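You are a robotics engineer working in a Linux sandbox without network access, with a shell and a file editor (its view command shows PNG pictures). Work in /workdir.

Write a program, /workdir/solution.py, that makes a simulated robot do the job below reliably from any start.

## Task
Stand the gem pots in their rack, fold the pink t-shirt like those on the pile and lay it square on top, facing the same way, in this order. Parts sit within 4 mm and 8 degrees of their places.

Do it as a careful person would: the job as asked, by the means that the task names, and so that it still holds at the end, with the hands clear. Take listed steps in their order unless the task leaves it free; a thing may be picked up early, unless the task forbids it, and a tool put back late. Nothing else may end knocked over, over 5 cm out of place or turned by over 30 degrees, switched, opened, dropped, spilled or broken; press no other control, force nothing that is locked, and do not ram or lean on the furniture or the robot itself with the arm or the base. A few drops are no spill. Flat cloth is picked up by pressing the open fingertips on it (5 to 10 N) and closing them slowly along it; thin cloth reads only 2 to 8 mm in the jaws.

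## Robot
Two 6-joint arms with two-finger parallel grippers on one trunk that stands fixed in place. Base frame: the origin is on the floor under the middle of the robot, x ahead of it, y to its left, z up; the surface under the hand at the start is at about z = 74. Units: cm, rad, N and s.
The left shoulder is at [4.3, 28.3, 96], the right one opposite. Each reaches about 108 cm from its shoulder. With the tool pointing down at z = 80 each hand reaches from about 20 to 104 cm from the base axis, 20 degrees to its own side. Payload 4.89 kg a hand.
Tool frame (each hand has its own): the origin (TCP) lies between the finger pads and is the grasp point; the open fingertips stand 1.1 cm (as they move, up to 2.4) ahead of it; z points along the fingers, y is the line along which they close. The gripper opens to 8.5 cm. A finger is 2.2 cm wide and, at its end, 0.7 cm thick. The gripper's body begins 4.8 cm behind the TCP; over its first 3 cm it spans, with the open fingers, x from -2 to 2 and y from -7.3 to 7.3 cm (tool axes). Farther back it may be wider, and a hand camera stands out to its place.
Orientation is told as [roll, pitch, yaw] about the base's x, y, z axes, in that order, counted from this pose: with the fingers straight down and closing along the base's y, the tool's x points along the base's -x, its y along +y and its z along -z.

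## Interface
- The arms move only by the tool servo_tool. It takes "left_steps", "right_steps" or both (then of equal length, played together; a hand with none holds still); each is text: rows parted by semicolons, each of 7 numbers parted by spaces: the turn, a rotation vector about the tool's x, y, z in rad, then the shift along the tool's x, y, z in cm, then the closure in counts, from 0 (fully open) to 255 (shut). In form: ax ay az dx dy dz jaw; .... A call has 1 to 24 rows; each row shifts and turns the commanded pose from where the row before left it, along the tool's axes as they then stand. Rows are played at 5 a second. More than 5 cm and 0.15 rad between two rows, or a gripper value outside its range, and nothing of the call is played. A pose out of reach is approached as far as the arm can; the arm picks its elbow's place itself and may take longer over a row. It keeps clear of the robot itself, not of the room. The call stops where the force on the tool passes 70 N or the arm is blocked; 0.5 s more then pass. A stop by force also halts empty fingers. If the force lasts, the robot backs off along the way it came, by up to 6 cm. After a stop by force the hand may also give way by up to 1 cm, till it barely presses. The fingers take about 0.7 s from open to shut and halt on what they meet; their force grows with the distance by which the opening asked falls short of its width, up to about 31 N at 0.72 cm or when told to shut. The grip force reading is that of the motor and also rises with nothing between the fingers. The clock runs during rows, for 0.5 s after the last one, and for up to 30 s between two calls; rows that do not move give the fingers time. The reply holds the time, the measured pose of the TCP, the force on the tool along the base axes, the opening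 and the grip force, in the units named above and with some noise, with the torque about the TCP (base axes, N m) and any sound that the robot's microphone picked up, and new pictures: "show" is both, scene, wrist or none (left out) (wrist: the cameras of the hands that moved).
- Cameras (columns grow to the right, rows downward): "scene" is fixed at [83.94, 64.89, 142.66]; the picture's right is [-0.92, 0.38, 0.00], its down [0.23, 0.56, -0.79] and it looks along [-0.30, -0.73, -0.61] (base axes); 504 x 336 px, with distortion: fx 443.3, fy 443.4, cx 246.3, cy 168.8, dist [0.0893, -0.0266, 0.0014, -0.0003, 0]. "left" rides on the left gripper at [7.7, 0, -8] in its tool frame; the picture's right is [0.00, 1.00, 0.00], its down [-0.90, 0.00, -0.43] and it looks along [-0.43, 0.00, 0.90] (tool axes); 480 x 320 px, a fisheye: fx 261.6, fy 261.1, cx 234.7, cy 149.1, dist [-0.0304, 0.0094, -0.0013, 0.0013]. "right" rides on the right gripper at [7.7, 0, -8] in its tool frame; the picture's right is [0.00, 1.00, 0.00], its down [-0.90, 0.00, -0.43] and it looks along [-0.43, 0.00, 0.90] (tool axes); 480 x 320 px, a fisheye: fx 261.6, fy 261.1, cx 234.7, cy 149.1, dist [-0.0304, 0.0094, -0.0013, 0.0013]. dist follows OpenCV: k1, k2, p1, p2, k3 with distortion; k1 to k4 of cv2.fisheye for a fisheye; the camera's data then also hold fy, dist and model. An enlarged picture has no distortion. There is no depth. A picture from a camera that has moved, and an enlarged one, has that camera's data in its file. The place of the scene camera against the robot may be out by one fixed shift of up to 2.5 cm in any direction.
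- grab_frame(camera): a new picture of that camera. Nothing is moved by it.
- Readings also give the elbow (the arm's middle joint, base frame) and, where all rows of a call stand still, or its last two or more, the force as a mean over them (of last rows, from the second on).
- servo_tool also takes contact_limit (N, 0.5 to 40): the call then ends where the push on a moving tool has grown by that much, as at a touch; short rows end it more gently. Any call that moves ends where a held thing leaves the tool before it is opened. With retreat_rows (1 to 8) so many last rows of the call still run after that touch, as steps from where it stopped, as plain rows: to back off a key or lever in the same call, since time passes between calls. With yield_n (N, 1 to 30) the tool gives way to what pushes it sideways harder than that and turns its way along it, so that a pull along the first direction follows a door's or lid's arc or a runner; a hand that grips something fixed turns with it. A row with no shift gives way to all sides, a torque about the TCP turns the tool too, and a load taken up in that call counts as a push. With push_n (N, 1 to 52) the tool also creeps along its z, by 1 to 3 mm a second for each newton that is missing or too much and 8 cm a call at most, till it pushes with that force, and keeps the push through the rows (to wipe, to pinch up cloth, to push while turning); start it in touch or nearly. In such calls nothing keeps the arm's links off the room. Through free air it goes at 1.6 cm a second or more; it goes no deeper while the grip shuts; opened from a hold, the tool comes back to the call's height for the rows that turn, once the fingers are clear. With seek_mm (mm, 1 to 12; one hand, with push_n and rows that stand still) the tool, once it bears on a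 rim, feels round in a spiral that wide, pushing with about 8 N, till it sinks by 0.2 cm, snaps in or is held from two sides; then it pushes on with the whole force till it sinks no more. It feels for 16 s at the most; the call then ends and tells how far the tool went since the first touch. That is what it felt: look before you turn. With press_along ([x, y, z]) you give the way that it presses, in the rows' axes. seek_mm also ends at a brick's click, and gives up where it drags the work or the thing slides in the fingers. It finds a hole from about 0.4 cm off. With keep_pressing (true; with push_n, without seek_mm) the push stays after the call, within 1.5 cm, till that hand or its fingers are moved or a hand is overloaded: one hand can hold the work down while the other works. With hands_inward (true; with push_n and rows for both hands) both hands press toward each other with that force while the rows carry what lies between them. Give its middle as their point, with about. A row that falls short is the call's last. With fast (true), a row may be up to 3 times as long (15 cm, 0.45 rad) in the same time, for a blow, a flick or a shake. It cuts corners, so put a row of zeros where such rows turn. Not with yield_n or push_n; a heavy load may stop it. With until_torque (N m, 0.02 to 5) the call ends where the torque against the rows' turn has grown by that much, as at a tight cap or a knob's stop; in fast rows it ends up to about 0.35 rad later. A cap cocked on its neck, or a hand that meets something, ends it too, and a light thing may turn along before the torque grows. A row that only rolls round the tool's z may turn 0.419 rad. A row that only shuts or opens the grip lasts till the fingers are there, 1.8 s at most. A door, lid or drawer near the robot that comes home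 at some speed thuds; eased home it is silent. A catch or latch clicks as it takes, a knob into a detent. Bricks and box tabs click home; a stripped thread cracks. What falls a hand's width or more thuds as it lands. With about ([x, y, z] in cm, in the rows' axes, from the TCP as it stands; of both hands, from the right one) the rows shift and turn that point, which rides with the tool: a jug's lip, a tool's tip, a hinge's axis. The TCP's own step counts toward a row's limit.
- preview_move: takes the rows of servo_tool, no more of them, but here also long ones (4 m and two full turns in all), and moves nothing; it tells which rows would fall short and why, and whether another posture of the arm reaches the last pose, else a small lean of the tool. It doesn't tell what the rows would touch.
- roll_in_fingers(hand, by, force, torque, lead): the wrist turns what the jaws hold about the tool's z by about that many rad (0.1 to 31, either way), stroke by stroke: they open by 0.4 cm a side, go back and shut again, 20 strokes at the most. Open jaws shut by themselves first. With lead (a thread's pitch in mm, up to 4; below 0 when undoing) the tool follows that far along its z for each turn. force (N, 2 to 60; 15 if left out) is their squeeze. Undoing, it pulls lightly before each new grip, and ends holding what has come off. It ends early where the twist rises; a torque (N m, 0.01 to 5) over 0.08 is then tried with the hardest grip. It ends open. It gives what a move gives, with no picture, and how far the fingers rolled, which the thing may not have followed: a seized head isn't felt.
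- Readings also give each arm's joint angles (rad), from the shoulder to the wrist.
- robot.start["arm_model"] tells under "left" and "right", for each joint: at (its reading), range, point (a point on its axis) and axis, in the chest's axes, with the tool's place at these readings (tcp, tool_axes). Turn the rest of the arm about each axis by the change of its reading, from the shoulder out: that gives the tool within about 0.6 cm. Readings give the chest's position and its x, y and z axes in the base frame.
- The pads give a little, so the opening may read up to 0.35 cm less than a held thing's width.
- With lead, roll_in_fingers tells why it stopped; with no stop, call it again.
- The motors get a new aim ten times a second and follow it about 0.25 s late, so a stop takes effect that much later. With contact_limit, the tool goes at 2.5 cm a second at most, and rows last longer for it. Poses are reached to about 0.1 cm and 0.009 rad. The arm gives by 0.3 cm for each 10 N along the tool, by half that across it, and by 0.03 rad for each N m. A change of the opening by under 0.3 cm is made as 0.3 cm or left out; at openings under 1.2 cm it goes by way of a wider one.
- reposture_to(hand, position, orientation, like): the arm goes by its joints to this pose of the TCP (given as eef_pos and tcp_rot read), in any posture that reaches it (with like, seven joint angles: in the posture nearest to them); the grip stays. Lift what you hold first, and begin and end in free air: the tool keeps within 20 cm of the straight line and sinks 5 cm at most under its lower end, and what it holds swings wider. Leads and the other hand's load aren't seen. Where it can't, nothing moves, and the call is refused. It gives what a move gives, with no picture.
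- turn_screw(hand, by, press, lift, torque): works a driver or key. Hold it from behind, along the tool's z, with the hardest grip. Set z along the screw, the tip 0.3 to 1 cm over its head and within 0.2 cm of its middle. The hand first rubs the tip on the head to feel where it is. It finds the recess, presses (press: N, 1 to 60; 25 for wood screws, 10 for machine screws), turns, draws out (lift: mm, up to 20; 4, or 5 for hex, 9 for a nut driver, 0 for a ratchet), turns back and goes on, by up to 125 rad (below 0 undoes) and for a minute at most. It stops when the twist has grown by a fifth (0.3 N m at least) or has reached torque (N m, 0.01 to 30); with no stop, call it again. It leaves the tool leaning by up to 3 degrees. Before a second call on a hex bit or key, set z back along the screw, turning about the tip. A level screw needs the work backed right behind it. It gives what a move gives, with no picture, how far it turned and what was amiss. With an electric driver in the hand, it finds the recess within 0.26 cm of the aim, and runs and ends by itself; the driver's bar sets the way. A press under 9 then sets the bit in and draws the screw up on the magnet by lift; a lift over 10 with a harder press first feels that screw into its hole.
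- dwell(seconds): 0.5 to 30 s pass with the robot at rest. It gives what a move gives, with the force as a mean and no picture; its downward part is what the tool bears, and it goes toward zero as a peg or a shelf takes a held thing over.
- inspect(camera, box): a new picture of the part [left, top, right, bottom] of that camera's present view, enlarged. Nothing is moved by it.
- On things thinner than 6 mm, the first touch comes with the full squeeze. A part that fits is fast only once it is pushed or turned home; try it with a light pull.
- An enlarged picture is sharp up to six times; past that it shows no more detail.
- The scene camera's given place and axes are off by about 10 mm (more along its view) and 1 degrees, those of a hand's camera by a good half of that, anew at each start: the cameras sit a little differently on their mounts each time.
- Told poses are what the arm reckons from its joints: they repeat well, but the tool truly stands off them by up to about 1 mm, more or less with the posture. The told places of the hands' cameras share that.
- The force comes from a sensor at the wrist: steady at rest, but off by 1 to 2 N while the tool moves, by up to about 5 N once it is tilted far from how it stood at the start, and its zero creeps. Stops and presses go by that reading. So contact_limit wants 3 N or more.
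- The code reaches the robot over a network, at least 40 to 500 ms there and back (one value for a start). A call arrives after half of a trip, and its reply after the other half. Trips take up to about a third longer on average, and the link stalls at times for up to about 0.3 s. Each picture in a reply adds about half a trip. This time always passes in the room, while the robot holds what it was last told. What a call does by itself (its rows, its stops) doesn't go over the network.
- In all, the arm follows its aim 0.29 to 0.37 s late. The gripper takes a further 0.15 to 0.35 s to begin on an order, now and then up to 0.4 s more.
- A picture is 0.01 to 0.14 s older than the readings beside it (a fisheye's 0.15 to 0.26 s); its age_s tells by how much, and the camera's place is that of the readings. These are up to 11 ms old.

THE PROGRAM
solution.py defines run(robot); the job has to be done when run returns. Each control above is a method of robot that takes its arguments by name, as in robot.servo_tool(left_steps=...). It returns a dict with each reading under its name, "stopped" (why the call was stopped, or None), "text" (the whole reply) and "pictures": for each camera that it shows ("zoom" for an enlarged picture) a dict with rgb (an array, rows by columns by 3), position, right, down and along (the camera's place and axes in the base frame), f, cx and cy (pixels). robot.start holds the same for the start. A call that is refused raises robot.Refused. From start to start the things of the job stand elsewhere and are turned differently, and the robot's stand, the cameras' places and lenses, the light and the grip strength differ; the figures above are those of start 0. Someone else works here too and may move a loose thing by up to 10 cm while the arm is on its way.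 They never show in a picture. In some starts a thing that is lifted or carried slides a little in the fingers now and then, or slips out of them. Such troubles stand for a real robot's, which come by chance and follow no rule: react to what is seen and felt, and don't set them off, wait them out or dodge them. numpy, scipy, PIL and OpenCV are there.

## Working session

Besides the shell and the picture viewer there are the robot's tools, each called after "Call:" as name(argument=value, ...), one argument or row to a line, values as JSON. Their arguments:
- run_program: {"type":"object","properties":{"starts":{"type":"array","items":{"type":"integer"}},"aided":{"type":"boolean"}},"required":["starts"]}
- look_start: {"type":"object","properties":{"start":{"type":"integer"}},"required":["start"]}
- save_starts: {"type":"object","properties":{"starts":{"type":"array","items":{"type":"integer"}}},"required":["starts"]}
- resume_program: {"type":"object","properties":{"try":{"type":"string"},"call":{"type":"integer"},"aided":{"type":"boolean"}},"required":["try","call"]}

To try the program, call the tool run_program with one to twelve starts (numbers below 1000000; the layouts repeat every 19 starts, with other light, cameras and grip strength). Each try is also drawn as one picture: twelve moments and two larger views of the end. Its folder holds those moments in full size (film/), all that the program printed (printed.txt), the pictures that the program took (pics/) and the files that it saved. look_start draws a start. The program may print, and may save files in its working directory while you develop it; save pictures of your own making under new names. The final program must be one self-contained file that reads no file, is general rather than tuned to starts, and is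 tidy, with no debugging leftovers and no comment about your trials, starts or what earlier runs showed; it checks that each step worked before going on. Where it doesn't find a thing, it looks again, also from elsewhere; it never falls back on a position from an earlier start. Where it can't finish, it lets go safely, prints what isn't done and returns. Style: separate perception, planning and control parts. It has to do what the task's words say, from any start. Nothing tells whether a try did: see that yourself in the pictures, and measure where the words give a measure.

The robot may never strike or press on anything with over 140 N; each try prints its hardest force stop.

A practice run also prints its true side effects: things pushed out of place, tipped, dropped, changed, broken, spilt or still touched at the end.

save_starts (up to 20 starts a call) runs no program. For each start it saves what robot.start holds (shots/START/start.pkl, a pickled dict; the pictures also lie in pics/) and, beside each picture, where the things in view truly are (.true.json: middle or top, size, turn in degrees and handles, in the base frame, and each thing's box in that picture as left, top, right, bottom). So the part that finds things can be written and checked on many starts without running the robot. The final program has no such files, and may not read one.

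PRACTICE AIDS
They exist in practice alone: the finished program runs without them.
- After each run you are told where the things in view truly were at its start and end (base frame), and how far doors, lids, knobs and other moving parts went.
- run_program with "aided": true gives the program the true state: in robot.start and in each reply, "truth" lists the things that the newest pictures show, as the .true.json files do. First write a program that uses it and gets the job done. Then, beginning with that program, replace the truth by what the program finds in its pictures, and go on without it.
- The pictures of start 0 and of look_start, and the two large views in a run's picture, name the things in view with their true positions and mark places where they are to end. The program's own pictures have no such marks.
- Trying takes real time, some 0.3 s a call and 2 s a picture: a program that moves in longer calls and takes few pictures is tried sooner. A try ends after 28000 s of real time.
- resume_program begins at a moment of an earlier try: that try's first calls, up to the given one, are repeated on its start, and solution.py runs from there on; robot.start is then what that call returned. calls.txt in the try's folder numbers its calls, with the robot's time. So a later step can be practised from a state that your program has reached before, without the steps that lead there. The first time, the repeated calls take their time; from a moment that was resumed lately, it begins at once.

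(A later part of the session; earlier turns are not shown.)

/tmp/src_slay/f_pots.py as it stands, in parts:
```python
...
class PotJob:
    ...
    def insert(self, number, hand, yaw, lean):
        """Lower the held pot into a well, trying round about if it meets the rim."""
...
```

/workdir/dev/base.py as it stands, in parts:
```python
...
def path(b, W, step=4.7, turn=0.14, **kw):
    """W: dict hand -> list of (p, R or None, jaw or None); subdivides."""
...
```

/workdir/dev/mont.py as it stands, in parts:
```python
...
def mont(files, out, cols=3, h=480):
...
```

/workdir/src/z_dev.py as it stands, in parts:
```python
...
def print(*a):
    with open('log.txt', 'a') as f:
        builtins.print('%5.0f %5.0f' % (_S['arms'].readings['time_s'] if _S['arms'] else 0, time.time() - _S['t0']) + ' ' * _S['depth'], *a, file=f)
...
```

```bash
cd /workdir; cat src/z_dev.py; cat dev/build.sh dev/sum.sh dev/stages.py dev/cl.py dev/show.sh dev/mont.py; nproc
```

```text
# ---- dev harness
import builtins, pickle, time, traceback, os
np.set_printoptions(precision=2, suppress=True, linewidth=220)
_S = dict(n=0, arms=None, t0=time.time(), depth=0)
def print(*a):
    with open('log.txt', 'a') as f:
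        builtins.print('%5.0f %5.0f' % (_S['arms'].readings['time_s'] if _S['arms'] else 0, time.time() - _S['t0']) + ' ' * _S['depth'], *a, file=f)
def _f(v):
    if isinstance(v, (Cloth,)): return 'Cloth(a=%.0f whole=%s)' % (v.area, v.whole)
    if isinstance(v, (View, Plan, Workplace, Arms, Eyes, ShirtJob, PotJob, Room)): return ''
    if isinstance(v, Pose): return 'P%s' % v.position
    if isinstance(v, dict): return '{' + ' '.join('%s:%s' % (str(k)[0], _f(x)) for k, x in v.items()) + '}'
    if isinstance(v, (tuple, list)): return '(' + ' '.join(_f(x) for x in v[:6]) + ')'
    if isinstance(v, (float, np.floating)): return '%.2f' % v
    return str(v).replace('\n', '')[:90]
def _st():
    r = _S['arms'].readings
    return ' | '.join('%s F%s o%.2f' % (np.round(r[h + '_eef_pos'], 2).tolist(), r[h + '_force'], r[h + '_opening']) for h in HANDS)
def _trace(owner, name, state=False, enter=False):
    old = owner[name] if isinstance(owner, dict) else getattr(owner, name)
    def new(*a, **k):
        if enter: print('>', name, _f(a))
        _S['depth'] += 1
        try: out = old(*a, **k)
        finally: _S['depth'] -= 1
        if not enter or out is not None or state: print('<', name, '' if enter else _f(a) if not state and name != 'choose' else '', '=', _f(out), _st() if state else '')
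        return out
    if isinstance(owner, dict): owner[name] = new
    else: setattr(owner, name, new)
def _image(plan, wood):
    t = plan.tone + wood
    im = np.exp(np.dstack([t[..., 1] + t[..., 2], t[..., 2], t[..., 0] + t[..., 2]]))
    return np.ascontiguousarray(np.clip(im * 105 / np.exp(wood[2]) * 0.8, 0, 255).astype(np.uint8))
_find_cloth = find_cloth
def find_cloth(view, centre, half, z):
    c = _find_cloth(view, centre, half, z); _S['n'] += 1
    plan = view.plan(centre, 32 if half > 25 else 20, z, 7 if half > 25 else 11.2); im = _image(plan, view.wood)
    pickle.dump((view.picture, view.position, view.axes, view.wood, centre, half, z), open('c%02d.pkl' % _S['n'], 'wb'))
    _S['im'] = (plan, im); _save()
    return c
def _save():
    im = _S['im'][1].copy(); cv2.putText(im, '%s c%d' % (os.path.basename(os.getcwd()), _S['n']), (3, 14), 0, 0.5, (0, 255, 255), 1, cv2.LINE_AA)
    cv2.imwrite('c%02d.png' % _S['n'], im)
def _mark(points, colour, r=3):
    plan, im = _S['im']
    for p in points: cv2.circle(im, tuple(int(round(v)) for v in plan.to_pixels(p)), r, colour, -1)
    _save()
_pinch = ShirtJob.pinch
def _p(self, pinches, *a, **k):
    for h, p in pinches.items():
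        d = heading(p.yaw + np.pi / 2) * 2
        if 'im' in _S: _mark([p.xy + d, p.xy - d], (255, 255, 0) if h == 'left' else (0, 255, 0), 2)
    return _pinch(self, pinches, *a, **k)
ShirtJob.pinch = _p
_play = Arms.play
def _pl(self, *a, **k):
    if time.time() - _S['t0'] > LIMIT: raise TimeoutError('dev limit')
    self.readings['text'] = ''
    out = _play(self, *a, **k)
    if out: print('STOP', out[:40] if 'contact_limit' in k else out, _st())
    t = self.readings['text']
    for w in ('thud', 'short', 'click', 'seek', 'felt', 'slid', 'sank'):
        if w in t: print('TEXT', [l[:200] for l in t.split('\n') if w in l]); break
    return out
Arms.play = _pl
_init = Arms.__init__
def _i(self, robot): _init(self, robot); _S['arms'] = self
Arms.__init__ = _i
G = globals()
_fl = fit_lid
def fit_lid(view, xy, z, free):
    out = _fl(view, xy, z, free)
    if free and out and (z > 77.5): print('lid', _f(out), 'dz %.2f' % (out.z - z), 'dxy', out.xy - xy if z > 80 else '')
    return out
for n in ('misplacement', 'flaw_of', 'find_hem', 'lies_flat', 'print_area', 'plan_pot', 'place_for_folding', 'place_for_opening', 'place_for_dragging'): _trace(G, n)
for n in ('survey', 'calibrate'): _trace(Workplace, n)
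for n in ('inspect_rack', 'sight_pot', 'aim_at_well'): _trace(PotJob, n)
for n in ('pick', 'insert'): _trace(PotJob, n, state=True)
for n in ('lay_by_ends', 'lay_by_corners', 'lay_by_hem', 'fold_over', 'stack', 'draw_out'): _trace(ShirtJob, n, enter=True)
for n in ('tauten',): _trace(ShirtJob, n, state=True)
for n in ('shut', 'press'): _trace(Arms, n, state=True)
_inspect_rack = PotJob.inspect_rack
def _ir(self):
    out = _inspect_rack(self); w = wells_of(self.place.room.rack)
    print('rack', _f(self.place.room.rack), 'seated err', [np.round(p - w[length(w - p).argmin()], 2).tolist() for p in self.seated]); return out
PotJob.inspect_rack = _ir
LIMIT = 4500
_can = Arms.can
def _c(self, steps):
    out = _can(self, steps)
    if not out: print('cannot', _f(steps[1]))
    return out
Arms.can = _c
_trace(ShirtJob, 'choose'); _trace(ShirtJob, 'left_behind'); _trace(G, 'fit_packet') if 0 else 0
_mp = ShirtJob.run
def _m(self):
    r = self.room
    print('STATE', repr(dict(room=[r.z, r.near, r.far, r.left, list(r.rack), list(r.pile.frame), list(r.pile.half)], mounts={h: list(self.eyes.mounts[h].round(4)) for h in HANDS}, woods={h: list(self.eyes.woods[h].round(3)) for h in HANDS})).replace('np.float64', '').replace('np.float32', ''))
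    _mp(self)
ShirtJob.run = _m
def truth(job):
    for t in job.arms.robot.grab_frame(camera='right').get('truth', []):
        if 'pink' in t['name']: print('TRUTH', *[t[k] for k in ('centre', 'corners', 'top_z', 'neck')])
_sop = ShirtJob.see_on_pile
def _s(self):
    c = _sop(self); pile = self.room.pile
    _mark(pile.frame.out(along_outline(box_corners(pile.half), 1.0)), (0, 255, 255), 1)
    if c is not None:
        k = fit_packet(c.outline, pile.frame.angle)
        print('ONPILE off', pile.frame.into(k.frame.origin), 'ang %.1f' % np.degrees(k.frame.angle - pile.frame.angle), 'size', 2 * k.half, 'fill %.2f' % (c.area / 4 / np.prod(k.half)))
    return c
ShirtJob.see_on_pile = _s
_gp = ShirtJob.grip_packet
def _g(self, packet, shoulders, depth):
    print('PACKET', 2 * packet.half, 'sh', packet.frame.into(shoulders).ravel())
    return _gp(self, packet, shoulders, depth)
ShirtJob.grip_packet = _g
def restore(robot, st):
    robot.start['pictures'] = {h: robot.grab_frame(camera=h)['pictures'][h] for h in HANDS}
    place = Workplace(robot); z, near, far, left, rack, pile, half = st['room']
    place.room = Room(z, near, far, left, Frame(*rack), Packet(Frame(*pile), np.array(half)))
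    place.eyes.mounts = {h: np.array(v) for h, v in st['mounts'].items()}; place.eyes.woods = {h: np.array(v) for h, v in st['woods'].items()}
    return ShirtJob(place)
_run = run
def run(robot):
    try: DEV(robot) if 'DEV' in G else _run(robot)
    except Exception: print(traceback.format_exc())
    try:
        for t in robot.grab_frame(camera='scene').get('truth', []):
            if 'pink' in t['name'] or 'green' in t['name']: print('TRUTH', *[t.get(k, '') for k in ('centre', 'yaw', 'corners', 'top_z', 'neck')])
    except Exception: pass
    print('END')
#!/bin/bash
# usage: build.sh [final | dev [extra.py]]
cd /workdir
cat src/[a-y]_*.py > solution.py
if [ "$1" != final ]; then cat src/z_dev.py $2 >> solution.py; fi
python3 -c "exec(open('solution.py').read())" && wc -l solution.py
#!/bin/bash
# usage: sum.sh run_prefix -> one compact story per start
for d in /workdir/runs/$1*; do echo "== $(basename $d)"; python3 - $d <<'P'
import sys,re
out=[]
for l in open(sys.argv[1]+'/log.txt'):
    m=re.match(r'\s*(\d+)\s+(\d+)\s+(.*)',l)
    if not m:
        if 'Error' in l: out.append(l.strip()[:80])
        continue
    t=m.group(3)
    if t.startswith('> lay_by'): out.append(t.split()[1][7:])
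    elif re.match(r'< lay_by.* = False',t): out[-1]+='(no)'
    elif t.startswith('> fold_over'): out.append('H' if t.endswith('3.00)') else 'F')
    elif t.startswith('> stack'): out.append('stack')
    elif t.startswith('< lies_flat') and 'None' not in t.split('=')[-1]: out.append('FLAT')
    elif t.startswith(('Shirt:','Pots:','Not done')): out.append('['+t[:110]+']')
    elif t.startswith('< left_behind') and 'True' in t: out.append('LEFT')
    elif t.startswith('ONPILE'): out.append(re.sub(r' +',' ',t[7:]))
    elif t.startswith('END'): out.append('END %s/%s'%m.group(1,2))
print(' '.join(out))
P
done
import sys,re
exec(open('/workdir/dev/cl.py').read())
def kinds(d):
    out=[]
    for f in sorted(glob.glob(d+'/c*.pkl')):
        z=pickle.load(open(f,'rb'))[6]; out.append((f,round(z-74,1)))
    return out
def tile(f,half,scale,lab,centre=None):
    try: p,im=ortho(f,half,scale,centre)
    except Exception: p,im=ortho(f,half,scale,getview(f)[1])
    return label(im,lab+' '+f[-7:-4])
if __name__=='__main__':
    cols=[]
    for s in sys.argv[2:]:
        d=f'/workdir/runs/{sys.argv[1]}_start{s}'; K=kinds(d)
        i=[k for k,(f,z) in enumerate(K) if z==1.5]
        if not i: continue
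        i=i[0]; j=[k for k,(f,z) in enumerate(K) if z>4 and k>i]
        strip=tile(K[i-1][0],25,8,s)[:,200-112:200+112]; label(np.ascontiguousarray(strip),s)
        col=[label(np.ascontiguousarray(strip),s),tile(K[i][0],14,8,s)]
        for k in ([j[0],j[min(2,len(j)-1)]] if j else []): col.append(tile(K[k][0],14,8,s))
        while len(col)<4: col.append(np.zeros((224,224,3),np.uint8))
        cols.append(np.vstack(col))
    cv2.imwrite('/workdir/view/m.png',np.hstack(cols))
import pickle, glob, sys, numpy as np, cv2
sys.path.insert(0,'/workdir/dev')
from mont import mont
exec(''.join(open(f).read() for f in sorted(glob.glob('/workdir/src/[a-y]_*.py'))))
np.set_printoptions(precision=2,suppress=True,linewidth=200)
def getview(f):
    pic,pos,axes,wood,centre,half,z=pickle.load(open(f,'rb'))
    v=View(pic,np.zeros(6),wood); v.position,v.axes=pos,axes
    return v,centre,half,z
def getcloth(f):
    v,centre,half,z=getview(f); return find_cloth(v,centre,half,z)
def image(plan,wood,gain=1.0):
    t=plan.tone+wood
    im=np.exp(np.dstack([t[...,1]+t[...,2],t[...,2],t[...,0]+t[...,2]]))
    return np.ascontiguousarray(np.clip(im*105/np.exp(wood[2])*0.8*gain,0,255).astype(np.uint8))
def ortho(f,half=30,scale=8,centre=None,z=None):
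    v,c,h,z0=getview(f)
    if centre is None:
        cl=find_cloth(v,c,h,z0); centre=(cl.outline.min(0)+cl.outline.max(0))/2
    p=v.plan(centre,half,z or z0,scale); return p,image(p,v.wood)
def draw(p,im,pts,col=(0,255,255),closed=True):
    cv2.polylines(im,[np.round(p.to_pixels(pts)*8).astype(np.int32)],closed,col,1,cv2.LINE_AA,3)
def label(im,t): cv2.putText(im,t,(3,14),0,0.5,(0,255,255),1,cv2.LINE_AA); return im
#!/bin/bash
cd /workdir; date; d=$(ls -d runs/*/ | tail -1); grep -vE "< (press|find_hem|lies_flat|print_area)|cannot" $d/log.txt | sed -E 's/ +/ /g' | cut -c1-200; python3 dev/mont.py ${1:-4} ${2:-400} $(ls $d/c*.png | tail -${3:-4})
import sys, cv2, numpy as np, glob, os
def mont(files, out, cols=3, h=480):
    ims=[]
    for f in files:
        im=cv2.imread(f) if isinstance(f,str) else f
        im=cv2.resize(im,(int(im.shape[1]*h/im.shape[0]),h),interpolation=cv2.INTER_AREA if im.shape[0]>h else cv2.INTER_CUBIC)
        if isinstance(f,str): cv2.putText(im,os.path.basename(f)[:-4],(4,16),0,0.5,(0,255,255),1,cv2.LINE_AA)
        ims.append(im)
    rows=[np.hstack(ims[i:i+cols]) for i in range(0,len(ims),cols)]
    W=max(r.shape[1] for r in rows)
    cv2.imwrite(out,np.vstack([np.pad(r,((0,0),(0,W-r.shape[1]),(0,0))) for r in rows]))
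if __name__=='__main__':
    mont(sys.argv[3:], '/workdir/view/m.png', int(sys.argv[1]), int(sys.argv[2]))
2
```

```bash
cd /workdir; dev/sum.sh 032; ls runs/032_start20 | head -50; ls runs/032_start20/pics | head -100 | tr '\n' ' '; python3 dev/stages.py 032 19 20 23 26 28 31 32
```

```text
== 032_start19
ends hem FLAT F F H stack off [-3.96 -0.52] ang 7.7 size [22.79 19.07] fill 0.86 off [-0.57 -0.27] ang 2.8 size [22.13 18.88] fill 0.88 off [-0.3 -0.07] ang 1.5 size [21.7 18.84] fill 0.88 [Shirt: the shirt on the pile is not face up] off [-0.34 -0.08] ang 1.5 size [21.63 18.77] fill 0.89 corners corners ends hem FLAT hem hem corners hem FLAT F F H stack if time.time() - _S['t0'] > LIMIT: raise TimeoutError('dev limit') TimeoutError: dev limit END 1009/4573
== 032_start20
ends hem FLAT F F H stack off [-3.8 -0.69] ang 8.5 size [22.46 19.67] fill 0.90 off [-0.34 -0.07] ang 3.0 size [21.99 19.85] fill 0.93 off [-0.18 0.06] ang 1.9 size [21.82 19.98] fill 0.92 END 442/1826
== 032_start22
ends hem FLAT F F H stack LEFT LEFT off [-8.73 -3.33] ang 6.1 size [18.25 29.27] fill 0.51 [Shirt: the shirt on the pile does not lie within its edges] off [-8.73 -3.27] ang 5.8 size [18.09 29.28] fill 0.51 corners hem hem hem corners corners hem hem hem corners(no) ends corners if time.time() - _S['t0'] > LIMIT: raise TimeoutError('dev limit') TimeoutError: dev limit END 1122/4538
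== 032_start23
[Pots: a move was stopped: stopped in row 7 (right hand): the held thing left the tool; the commanded pose is n] ends hem FLAT F F H stack off [-3.38 -0.52] ang 6.5 size [23.04 21.1 ] fill 0.88 off [-0.77 -0.53] ang 3.2 size [22.77 20.37] fill 0.90 off [-0.51 -0.17] ang 1.7 size [22.3 20.7] fill 0.89 [Shirt: the shirt on the pile is not of the others' size] off [-0.52 -0.17] ang 1.5 size [22.31 20.67] fill 0.89 corners(no) ends corners corners hem hem hem corners hem hem hem corners if time.time() - _S['t0'] > LIMIT: raise TimeoutError('dev limit') TimeoutError: dev limit END 1057/4507
== 032_start26
[Pots: a move was stopped: stopped in row 11 (right hand): the held thing left the tool; the commanded pose is ] ends hem FLAT F F H stack off [-1.2 0.52] ang -0.2 size [21.31 19.39] fill 0.94 off [-0.09 0.19] ang -1.7 size [21.69 19.56] fill 0.92 END 465/1766
== 032_start27
[Pots: a move was stopped: stopped in row 7 (right hand): the held thing left the tool; the commanded pose is n] [Pots: a move was stopped: stopped in row 11 (right hand): the held thing left the tool; the commanded pose is ] [Pots: a pot is no longer where it was] [Pots: a pot is no longer where it was] [Pots: a pot is no longer where it was] [Pots: a pot is no longer where it was] [Pots: a pot is no longer where it was] [Pots: a pot is no longer where it was] [Not done: standing the pots in the rack and folding the shirt onto the pile (not all pots stand in the rack).] END 248/248
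== 032_start28
[Pots: no pot is between the fingers] ends hem FLAT F F H stack LEFT off [-2.14 -0.23] ang 1.5 size [21.58 18.81] fill 0.94 off [-0.25 0.04] ang -0.2 size [21.37 18.86] fill 0.96 END 485/1940
== 032_start30
[Pots: a move was stopped: stopped in row 3 (left hand): the force on the tool changed by as much as was asked;] ends hem FLAT F F H [Shirt: the shirt did not fold in half] corners(no) ends corners corners ends corners hem(no) corners ends corners corners ends hem(no) corners hem if time.time() - _S['t0'] > LIMIT: raise TimeoutError('dev limit') TimeoutError: dev limit END 1057/4541
== 032_start31
[Pots: a move was stopped: stopped in row 3 (right hand): the held thing left the tool; the commanded pose is n] ends hem FLAT F F H stack off [-4.47 -0.6 ] ang 10.1 size [23.63 19.8 ] fill 0.87 off [-0.1 -0.08] ang 4.3 size [23.17 19.76] fill 0.85 off [-0.07 0.06] ang 3.1 size [23.26 19.84] fill 0.84 [Shirt: the shirt on the pile is not face up] off [-0.09 0.03] ang 1.6 size [22.93 19.86] fill 0.85 corners(no) ends corners corners hem hem hem corners hem FLAT F F H if time.time() - _S['t0'] > LIMIT: raise TimeoutError('dev limit') TimeoutError: dev limit END 1096/4512
== 032_start32
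[Pots: no pot is between the fingers] ends hem FLAT F F H stack off [-2.64 -0.32] ang 6.4 size [21.31 18.45] fill 0.92 off [-0.33 0.17] ang 2.1 size [22.01 19.14] fill 0.89 END 490/1851
== 032_start34
ends corners hem hem hem corners(no) ends corners hem hem FLAT F F H stack [Shirt: there is no cloth between the fingers] corners(no) ends [Shirt: the shirt did not follow the hand] ends corners(no) ends corners if time.time() - _S['t0'] > LIMIT: raise TimeoutError('dev limit') TimeoutError: dev limit END 1008/4506
== 032_start35
ends AttributeError: 'NoneType' object has no attribute 'items' END 146/139
c01.pkl
c01.png
c02.pkl
c02.png
c03.pkl
c03.png
c04.pkl
c04.png
c05.pkl
c05.png
c06.pkl
c06.png
c07.pkl
c07.png
c08.pkl
c08.png
c09.pkl
c09.png
c10.pkl
c10.png
calls.txt
film
film.png
log.txt
pics
printed.txt
solution.py
000_left.json 000_left.png 000_right.json 000_right.png 000_scene.json 000_scene.png 002_zoom.json 002_zoom.png 003_zoom.json 003_zoom.png 006_zoom.json 006_zoom.png 008_zoom.json 008_zoom.png 011_zoom.json 011_zoom.png 015_zoom.json 015_zoom.png 017_zoom.json 017_zoom.png 020_zoom.json 020_zoom.png 022_zoom.json 022_zoom.png 025_zoom.json 025_zoom.png 032_zoom.json 032_zoom.png 033_zoom.json 033_zoom.png 042_zoom.json 042_zoom.png 045_zoom.json 045_zoom.png 052_zoom.json 052_zoom.png 054_zoom.json 054_zoom.png 065_zoom.json 065_zoom.png 068_zoom.json 068_zoom.png 076_zoom.json 076_zoom.png 077_zoom.json 077_zoom.png 085_zoom.json 085_zoom.png 088_zoom.json 088_zoom.png 102_zoom.json 102_zoom.png 126_zoom.json 126_zoom.png 151_zoom.json 151_zoom.png 169_zoom.json 169_zoom.png 185_zoom.json 185_zoom.png 202_zoom.json 202_zoom.png 204_zoom.json 204_zoom.png 213_zoom.json 213_zoom.png 214_zoom.json 214_zoom.png 224_zoom.json 224_zoom.png 238_zoom.json 238_zoom.png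 251_zoom.json 251_zoom.png 254_scene.json 254_scene.png 
```

View /workdir/view/m.png

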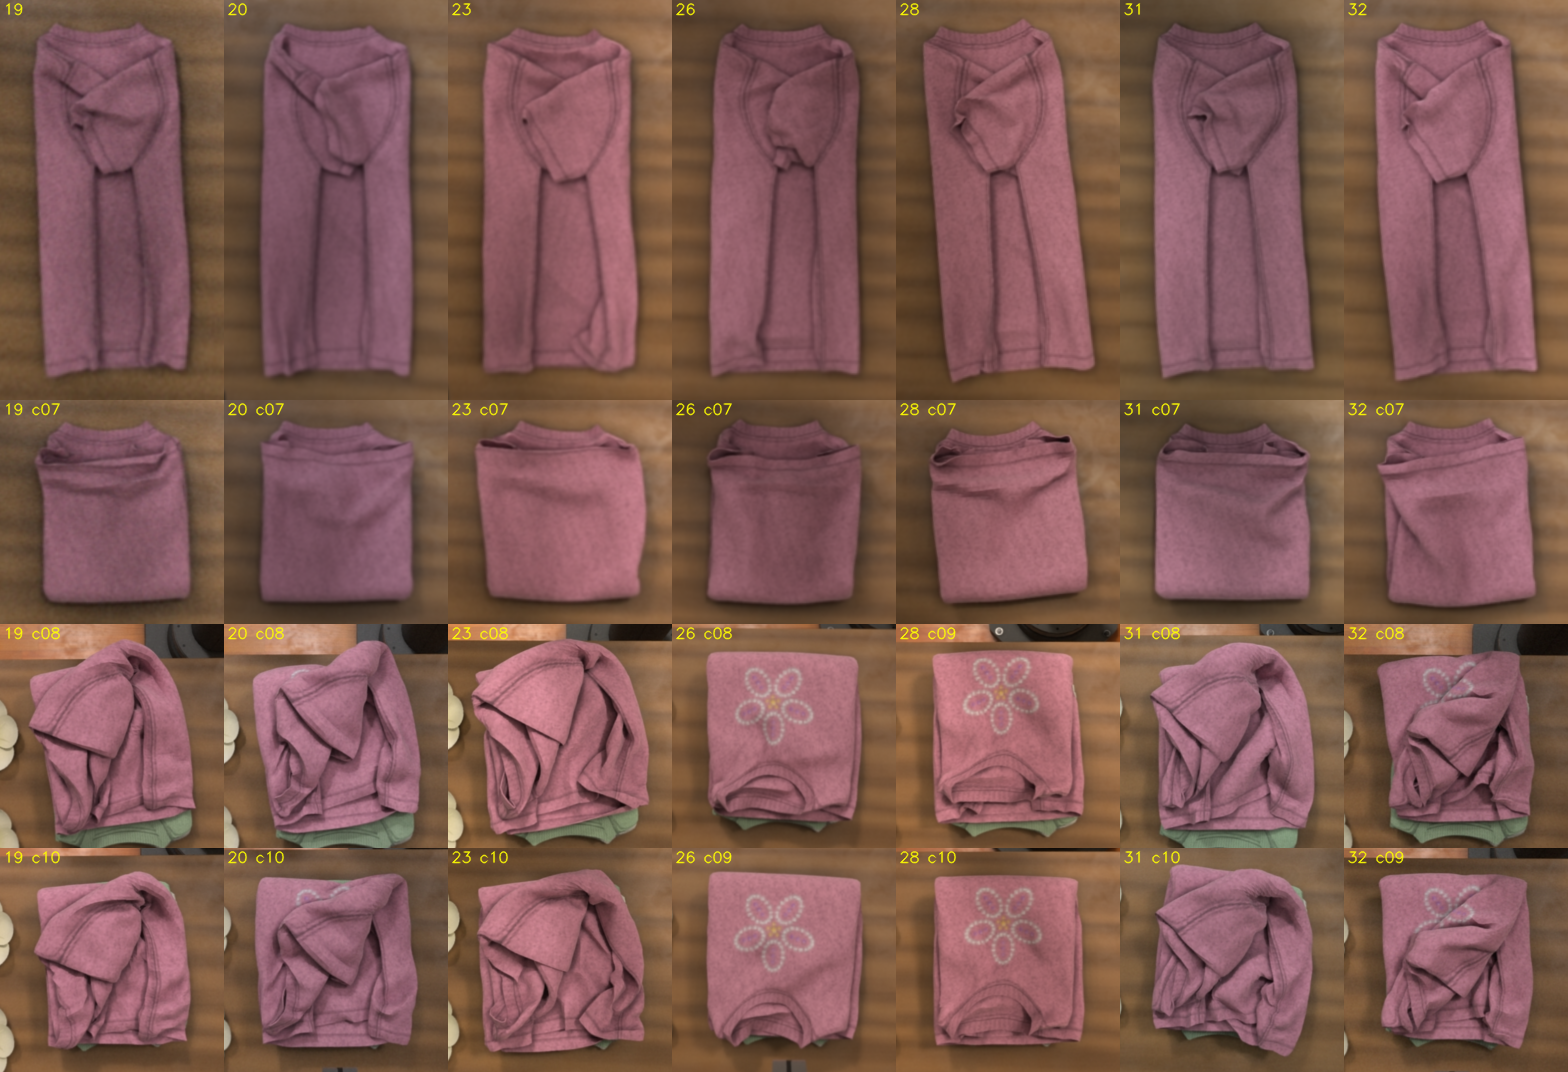

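```bash
cd /workdir; cat > /tmp/t24.py <<'E'
import sys,glob,json,cv2,numpy as np,re
sys.path.insert(0,'/workdir/dev')
from mont import mont
ims=[]
for s in (19,20,23,31,32,26,28):
    d=f'/workdir/runs/032_start{s}'
    z=sorted(glob.glob(d+'/pics/*_zoom.json'),key=lambda f:int(f.split('/')[-1].split('_')[0]))
    n=[int(f.split('/')[-1].split('_')[0]) for f in z]
    pairs=[(a,b) for a,b in zip(n,n[1:]) if b==a+1 and a>150]
    for a,b in pairs[:(2 if s==28 else 1)]:
        for k,h in ((a,'L'),(b,'R')):
            im=cv2.imread(f'{d}/pics/{k:03d}_zoom.png'); im=cv2.resize(im,(300,int(300*im.shape[0]/im.shape[1])),interpolation=cv2.INTER_AREA)
            im=np.pad(im,((0,max(0,260-im.shape[0])),(0,0),(0,0)))[:260].copy()
            cv2.putText(im,f'{s}{h} {k}',(4,16),0,0.6,(0,255,255),1,cv2.LINE_AA); ims.append(im)
print(len(ims))
mont(ims,'/workdir/view/m.png',4,260)
E
python3 /tmp/t24.py; grep -hE "PACKET|< shut" runs/032_start{19,20,23,31,32,26,28}/log.txt | grep -A1 PACKET | sed -E 's/ +/ /g' | cut -c1-220
```

```text
14
 334 1175 PACKET [22.8 18.85] sh [-10.16 6.91 -11.44 -6.72]
 354 1324 < shut = None [42.19, 20.68, 77.11] F[2.1, 1.8, 12.9] o0.23 | [42.97, 5.9, 77.06] F[1.6, -0.1, 13.3] o0.64
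--
 977 4246 PACKET [22.86 18.17] sh [-10.22 6.58 -10.64 -6.65]
 999 4390 < shut = None [43.08, 21.26, 77.17] F[1.3, 0.3, 6.2] o0.16 | [43.66, 7.11, 76.98] F[1.8, 0.9, 11.7] o0.71
--
 342 1241 PACKET [22.65 19.32] sh [ -9.63 7.1 -11.33 -7.11]
 360 1366 < shut = None [41.81, 22.86, 77.14] F[2.1, -1.5, 12.8] o0.72 | [41.43, 8.46, 77.23] F[1.3, 0.8, 9.1] o0.68
--
 370 1365 PACKET [22.74 21.12] sh [ -9.23 8.04 -10.02 -8.14]
 388 1494 < shut = None [38.82, 22.98, 76.98] F[3.3, -0.3, 11.9] o0.72 | [39.48, 6.84, 77.15] F[-0.2, -1.2, 14.5] o0.68
--
 391 1320 PACKET [21.96 19.66] sh [ -9.65 7.01 -10.66 -7.17]
 412 1471 < shut = None [51.88, 24.9, 77.07] F[0.8, 1.0, 13.0] o0.21 | [52.17, 10.1, 77.1] F[2.5, 0.3, 12.0] o0.84
--
 407 1376 PACKET [23.37 18.75] sh [-10.37 6.9 -11.5 -6.54]
 429 1505 < shut = None [37.61, 21.91, 76.91] F[2.1, 1.0, 13.1] o0.33 | [38.48, 8.08, 77.05] F[3.9, 0.1, 14.1] o0.73
--
 387 1331 PACKET [22.95 19.33] sh [ -9.79 7.29 -11.38 -6.92]
 408 1476 < shut = None [48.78, 24.51, 77.08] F[0.9, -1.2, 14.6] o0.60 | [48.23, 10.04, 76.93] F[1.0, 0.3, 11.0] o0.52
--
 382 1371 PACKET [21.93 18.95] sh [ -9.78 6.85 -10.99 -6.94]
 400 1488 < shut = None [41.75, 29.6, 77.09] F[-0.8, 0.3, 12.9] o0.28 | [43.26, 15.57, 77.11] F[0.9, 0.9, 10.9] o0.80
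 417 1560 PACKET [22.31 19.55] sh [ -9.68 7.24 -10.99 -7.31]
 434 1676 < shut = None [41.6, 30.29, 77.09] F[5.0, -0.4, 17.0] o0.68 | [42.56, 15.69, 77.04] F[2.7, -1.0, 16.7] o0.88
```

View /workdir/view/m.png

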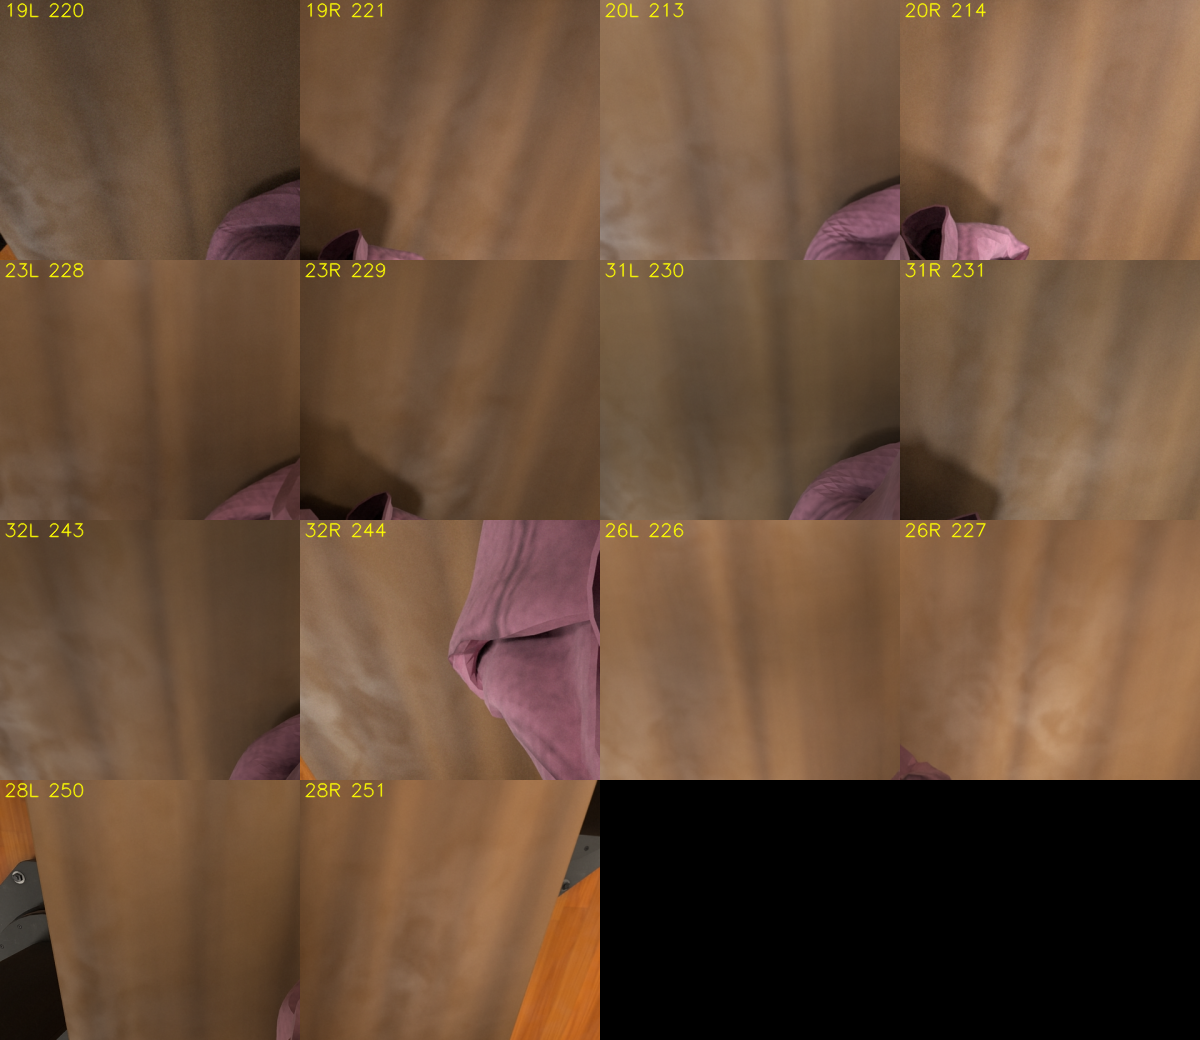

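```bash
cd /workdir; for s in 20 26 28; do grep -hE "PACKET|< shut|< press|> fold_over|> lay_by|< choose" runs/032_start$s/log.txt | sed -E 's/ +/ /g' | cut -c1-170 | sed -n '9,40p'; echo; done; ls /tmp/*.py | tr '\n' ' '
```

```text
 189 494 < choose = {l:([46.12 31.94] -1.60 0.00) r:([45.8 5.55] 1.54 0.00)} 
 203 527 < press = None [46.11, 31.91, 76.47] F[-0.7, 0.1, 6.1] o4.00 | [45.83, 5.54, 76.49] F[-0.7, -0.3, 5.4] o4.03
 211 583 < shut = None [46.26, 31.93, 76.62] F[1.4, -0.9, 7.6] o0.32 | [45.94, 5.59, 76.68] F[1.8, -1.4, 7.7] o0.72
 239 707 > fold_over ( (37.27 4.95 1.58) ([47.58 -8.08] [78.1 -0.38]) 3.00 3.60)
 239 708 < choose = {l:([78.1 -0.38] 0.01 0.00) r:([47.58 -8.08] 0.01 0.00)} 
 250 743 < press = None [78.04, -0.35, 76.63] F[-1.8, -0.1, 6.4] o2.99 | [47.57, -8.07, 76.65] F[-0.7, -0.5, 4.0] o2.95
 254 769 < shut = None [78.1, -0.33, 76.68] F[-1.4, -0.2, 6.0] o0.40 | [47.6, -8.01, 76.72] F[-0.2, -0.3, 3.6] o0.32
 268 833 > fold_over ( (37.16 23.32 -1.56) ([45.84 33.42] [78.93 28.4 ]) 3.00 3.60)
 268 834 < choose = {l:([78.93 28.4 ] 0.01 0.00) r:([45.84 33.42] 0.01 0.00)} 
 282 882 < press = None [78.92, 28.45, 76.62] F[-1.4, 0.7, 6.3] o3.02 | [45.86, 33.52, 76.78] F[-1.2, 0.6, 6.4] o2.99
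 290 952 < shut = None [78.93, 28.38, 76.68] F[-1.0, -1.2, 5.2] o0.32 | [45.93, 33.54, 76.87] F[1.9, 0.7, 6.0] o0.25
 302 1013 > fold_over ( (61.94 15.37 3.14) [[80.6 22.67] [80.6 8.27]] 3.20 3.00)
 302 1014 < choose = {l:([80.6 22.67] -1.57 0.00) r:([80.6 8.27] 1.57 0.00)} 
 315 1068 < press = None [80.66, 22.64, 76.74] F[-0.8, 0.5, 5.9] o3.20 | [80.67, 8.29, 76.82] F[-0.1, 0.0, 4.8] o3.24
 322 1160 < shut = None [80.62, 22.64, 76.83] F[-1.5, 0.3, 6.6] o0.79 | [80.69, 8.33, 76.91] F[0.7, 0.4, 4.7] o0.36
 342 1241 PACKET [22.65 19.32] sh [ -9.63 7.1 -11.33 -7.11]
 342 1242 < choose = {l:([41.56 22.91] -1.59 0.00) r:([41.33 8.4 ] 1.56 0.00)} 
 351 1275 < press = None [41.61, 22.91, 76.8] F[-0.7, 1.0, 5.4] o5.54 | [41.37, 8.42, 76.86] F[0.4, 0.4, 4.7] o5.54
 360 1366 < shut = None [41.81, 22.86, 77.14] F[2.1, -1.5, 12.8] o0.72 | [41.43, 8.46, 77.23] F[1.3, 0.8, 9.1] o0.68
 400 1605 < press = None [44.54, -20.54, 81.11] F[-1.3, -0.6, 4.0] o0.00 | [46.89, -33.7, 81.56] F[-1.1, 0.9, 2.7] o0.00
 427 1769 < press = None [45.18, -20.42, 81.24] F[-1.5, 0.0, 4.1] o0.00 | [46.34, -33.76, 81.63] F[-0.4, 1.3, 2.5] o0.00

 233 630 < choose = {l:([54.22 28.41] -1.47 0.00) r:([56.78 2.5 ] 1.68 0.00)} 
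 248 662 < press = None [54.22, 28.35, 76.44] F[-0.9, 0.3, 4.7] o4.00 | [56.78, 2.54, 76.4] F[-0.4, 0.7, 4.4] o4.00
 252 693 < shut = None [54.32, 28.4, 76.6] F[1.1, 0.1, 6.5] o0.36 | [56.82, 2.52, 76.59] F[0.6, 1.0, 4.7] o0.41
 281 827 > fold_over ( (43.75 6.31 1.59) ([54.64 -6.64] [85.53 1.55]) 3.00 3.60)
 281 827 < choose = {l:([85.53 1.55] 0.02 0.00) r:([54.64 -6.64] 0.02 0.00)} 
 294 865 < press = None [85.53, 1.61, 76.57] F[-0.5, 0.6, 4.9] o3.08 | [54.62, -6.58, 76.51] F[-1.0, 0.3, 7.2] o3.04
 297 886 < shut = None [85.52, 1.57, 76.64] F[-0.6, 1.6, 5.7] o0.28 | [54.68, -6.54, 76.6] F[0.4, 1.5, 4.7] o0.28
 313 958 > fold_over ( (43.47 24.42 -1.56) ([54.45 34.03] [85.28 29.18]) 3.00 3.60)
 313 958 < choose = {l:([85.28 29.18] 0.02 0.00) r:([54.45 34.03] 0.02 0.00)} 
 327 1009 < press = None [85.33, 29.2, 76.55] F[-1.5, 0.6, 5.2] o2.95 | [54.41, 34.02, 76.68] F[-0.5, 0.2, 5.2] o2.95
 331 1046 < shut = None [85.35, 29.14, 76.61] F[-0.3, 0.2, 6.5] o0.28 | [54.53, 34.01, 76.73] F[0.5, 0.8, 3.9] o0.24
 346 1127 > fold_over ( (68.35 16.82 3.13) [[86.69 23.83] [86.71 9.61]] 3.20 3.00)
 346 1127 < choose = {l:([86.69 23.83] -1.58 0.00) r:([86.71 9.61] 1.56 0.40)} 
 358 1174 < press = None [86.71, 23.81, 76.72] F[-0.4, 0.6, 4.5] o3.23 | [86.7, 8.69, 76.87] F[1.4, 0.0, 7.0] o3.23
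 366 1254 < shut = None [86.7, 23.77, 76.8] F[-1.0, 0.5, 4.9] o0.28 | [86.74, 8.71, 76.95] F[0.6, -0.7, 5.9] o0.32
 387 1331 PACKET [22.95 19.33] sh [ -9.79 7.29 -11.38 -6.92]
 387 1332 < choose = {l:([48.63 24.52] -1.60 0.00) r:([48.15 10. ] 1.54 0.00)} 
 400 1393 < press = None [48.7, 24.51, 76.65] F[0.1, 0.5, 6.4] o5.64 | [48.13, 10.01, 76.58] F[0.4, 1.3, 5.9] o5.56
 408 1476 < shut = None [48.78, 24.51, 77.08] F[0.9, -1.2, 14.6] o0.60 | [48.23, 10.04, 76.93] F[1.0, 0.3, 11.0] o0.52
 449 1697 < press = None [53.91, -28.95, 81.51] F[-0.5, -0.3, 1.8] o0.00 | [54.07, -42.21, 81.55] F[1.1, 0.3, 4.1] o0.00

 224 648 < choose = {l:([51.13 46.47] -1.65 0.00) r:([49.37 19.58] 1.49 0.00)} 
 239 678 < press = None [51.16, 46.47, 76.45] F[-0.8, 0.2, 5.0] o4.08 | [49.44, 19.52, 76.45] F[-0.8, -1.0, 5.5] o4.00
 246 718 < shut = None [51.19, 46.54, 76.62] F[0.4, -0.9, 7.5] o0.36 | [49.5, 19.59, 76.62] F[1.4, -0.2, 7.0] o0.44
 276 849 > fold_over ( (39.40 12.52 1.68) ([51.88 0.11] [81.39 11.95]) 3.00 3.60)
 276 850 < choose = {l:([81.39 11.95] 0.11 0.00) r:([51.88 0.11] 0.11 0.00)} 
 286 880 < press = None [81.43, 11.86, 76.6] F[-0.7, -2.0, 5.0] o3.00 | [51.89, 0.13, 76.53] F[-2.4, -0.6, 6.6] o3.04
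 294 947 < shut = None [81.47, 11.92, 76.66] F[-1.1, 0.8, 5.5] o0.80 | [51.95, 0.25, 76.6] F[-1.3, 1.5, 6.8] o0.36
 309 1013 > fold_over ( (37.50 30.46 -1.47) ([47.68 45.37] [78.43 40.17]) 3.00 3.60)
 309 1014 < choose = {l:([78.43 40.17] 0.11 0.00) r:([47.68 45.37] 0.11 0.55)} 
 322 1056 < press = None [78.38, 40.17, 76.58] F[-1.9, 0.6, 5.4] o3.00 | [46.48, 45.25, 76.74] F[-1.7, -0.6, 6.8] o3.00
 330 1126 < shut = None [78.48, 40.06, 76.63] F[-0.6, -1.4, 5.7] o0.72 | [46.49, 45.28, 76.81] F[-1.7, -0.9, 5.8] o0.68
 344 1189 > fold_over ( (63.10 24.64 3.24) [[81.21 33.25] [82.19 19.59]] 3.20 3.00)
 344 1190 < choose = {l:([81.21 33.25] -1.47 0.00) r:([82.19 19.59] 1.52 0.45)} 
 355 1230 < press = None [81.22, 33.26, 76.72] F[-0.3, 0.0, 4.5] o3.24 | [82.21, 18.54, 76.89] F[-1.9, 0.4, 7.1] o3.24
 363 1294 < shut = None [81.22, 33.21, 76.83] F[-1.3, -0.5, 5.1] o0.72 | [82.13, 18.6, 76.98] F[-3.3, 0.3, 7.3] o0.84
 382 1371 PACKET [21.93 18.95] sh [ -9.78 6.85 -10.99 -6.94]
 382 1372 < choose = {l:([41.68 29.6 ] -1.47 0.00) r:([43.12 15.53] 1.67 0.00)} 
 393 1414 < press = None [41.71, 29.55, 76.72] F[0.7, -1.1, 4.8] o5.68 | [43.17, 15.55, 76.72] F[-0.5, -0.8, 5.5] o5.60
 400 1488 < shut = None [41.75, 29.6, 77.09] F[-0.8, 0.3, 12.9] o0.28 | [43.26, 15.57, 77.11] F[0.9, 0.9, 10.9] o0.80
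 417 1560 PACKET [22.31 19.55] sh [ -9.68 7.24 -10.99 -7.31]
 417 1561 < choose = {l:([41.26 30.28] -1.50 0.00) r:([42.34 15.57] 1.64 0.00)} 
 430 1624 < press = None [41.33, 30.28, 76.44] F[-0.7, -1.5, 3.2] o6.88 | [42.41, 15.58, 76.45] F[-0.7, -0.9, 5.0] o6.68
 434 1676 < shut = None [41.6, 30.29, 77.09] F[5.0, -0.4, 17.0] o0.68 | [42.56, 15.69, 77.04] F[2.7, -1.0, 16.7] o0.88
 469 1897 < press = None [51.35, -9.22, 81.41] F[-0.8, 0.1, 3.1] o0.00 | [52.06, -22.58, 81.44] F[-1.3, 0.5, 3.0] o0.00

/tmp/col.py /tmp/exp.py /tmp/fin.py /tmp/fold.py /tmp/lay.py /tmp/p1.py /tmp/st2.py /tmp/stack.py /tmp/t1.py /tmp/t10.py /tmp/t2.py /tmp/t20.py /tmp/t21.py /tmp/t22.py /tmp/t23.py /tmp/t24.py /tmp/t3.py /tmp/t4.py /tmp/t5.py /tmp/t6.py /tmp/t7.py /tmp/t8.py /tmp/t9.py /tmp/x.py 
```

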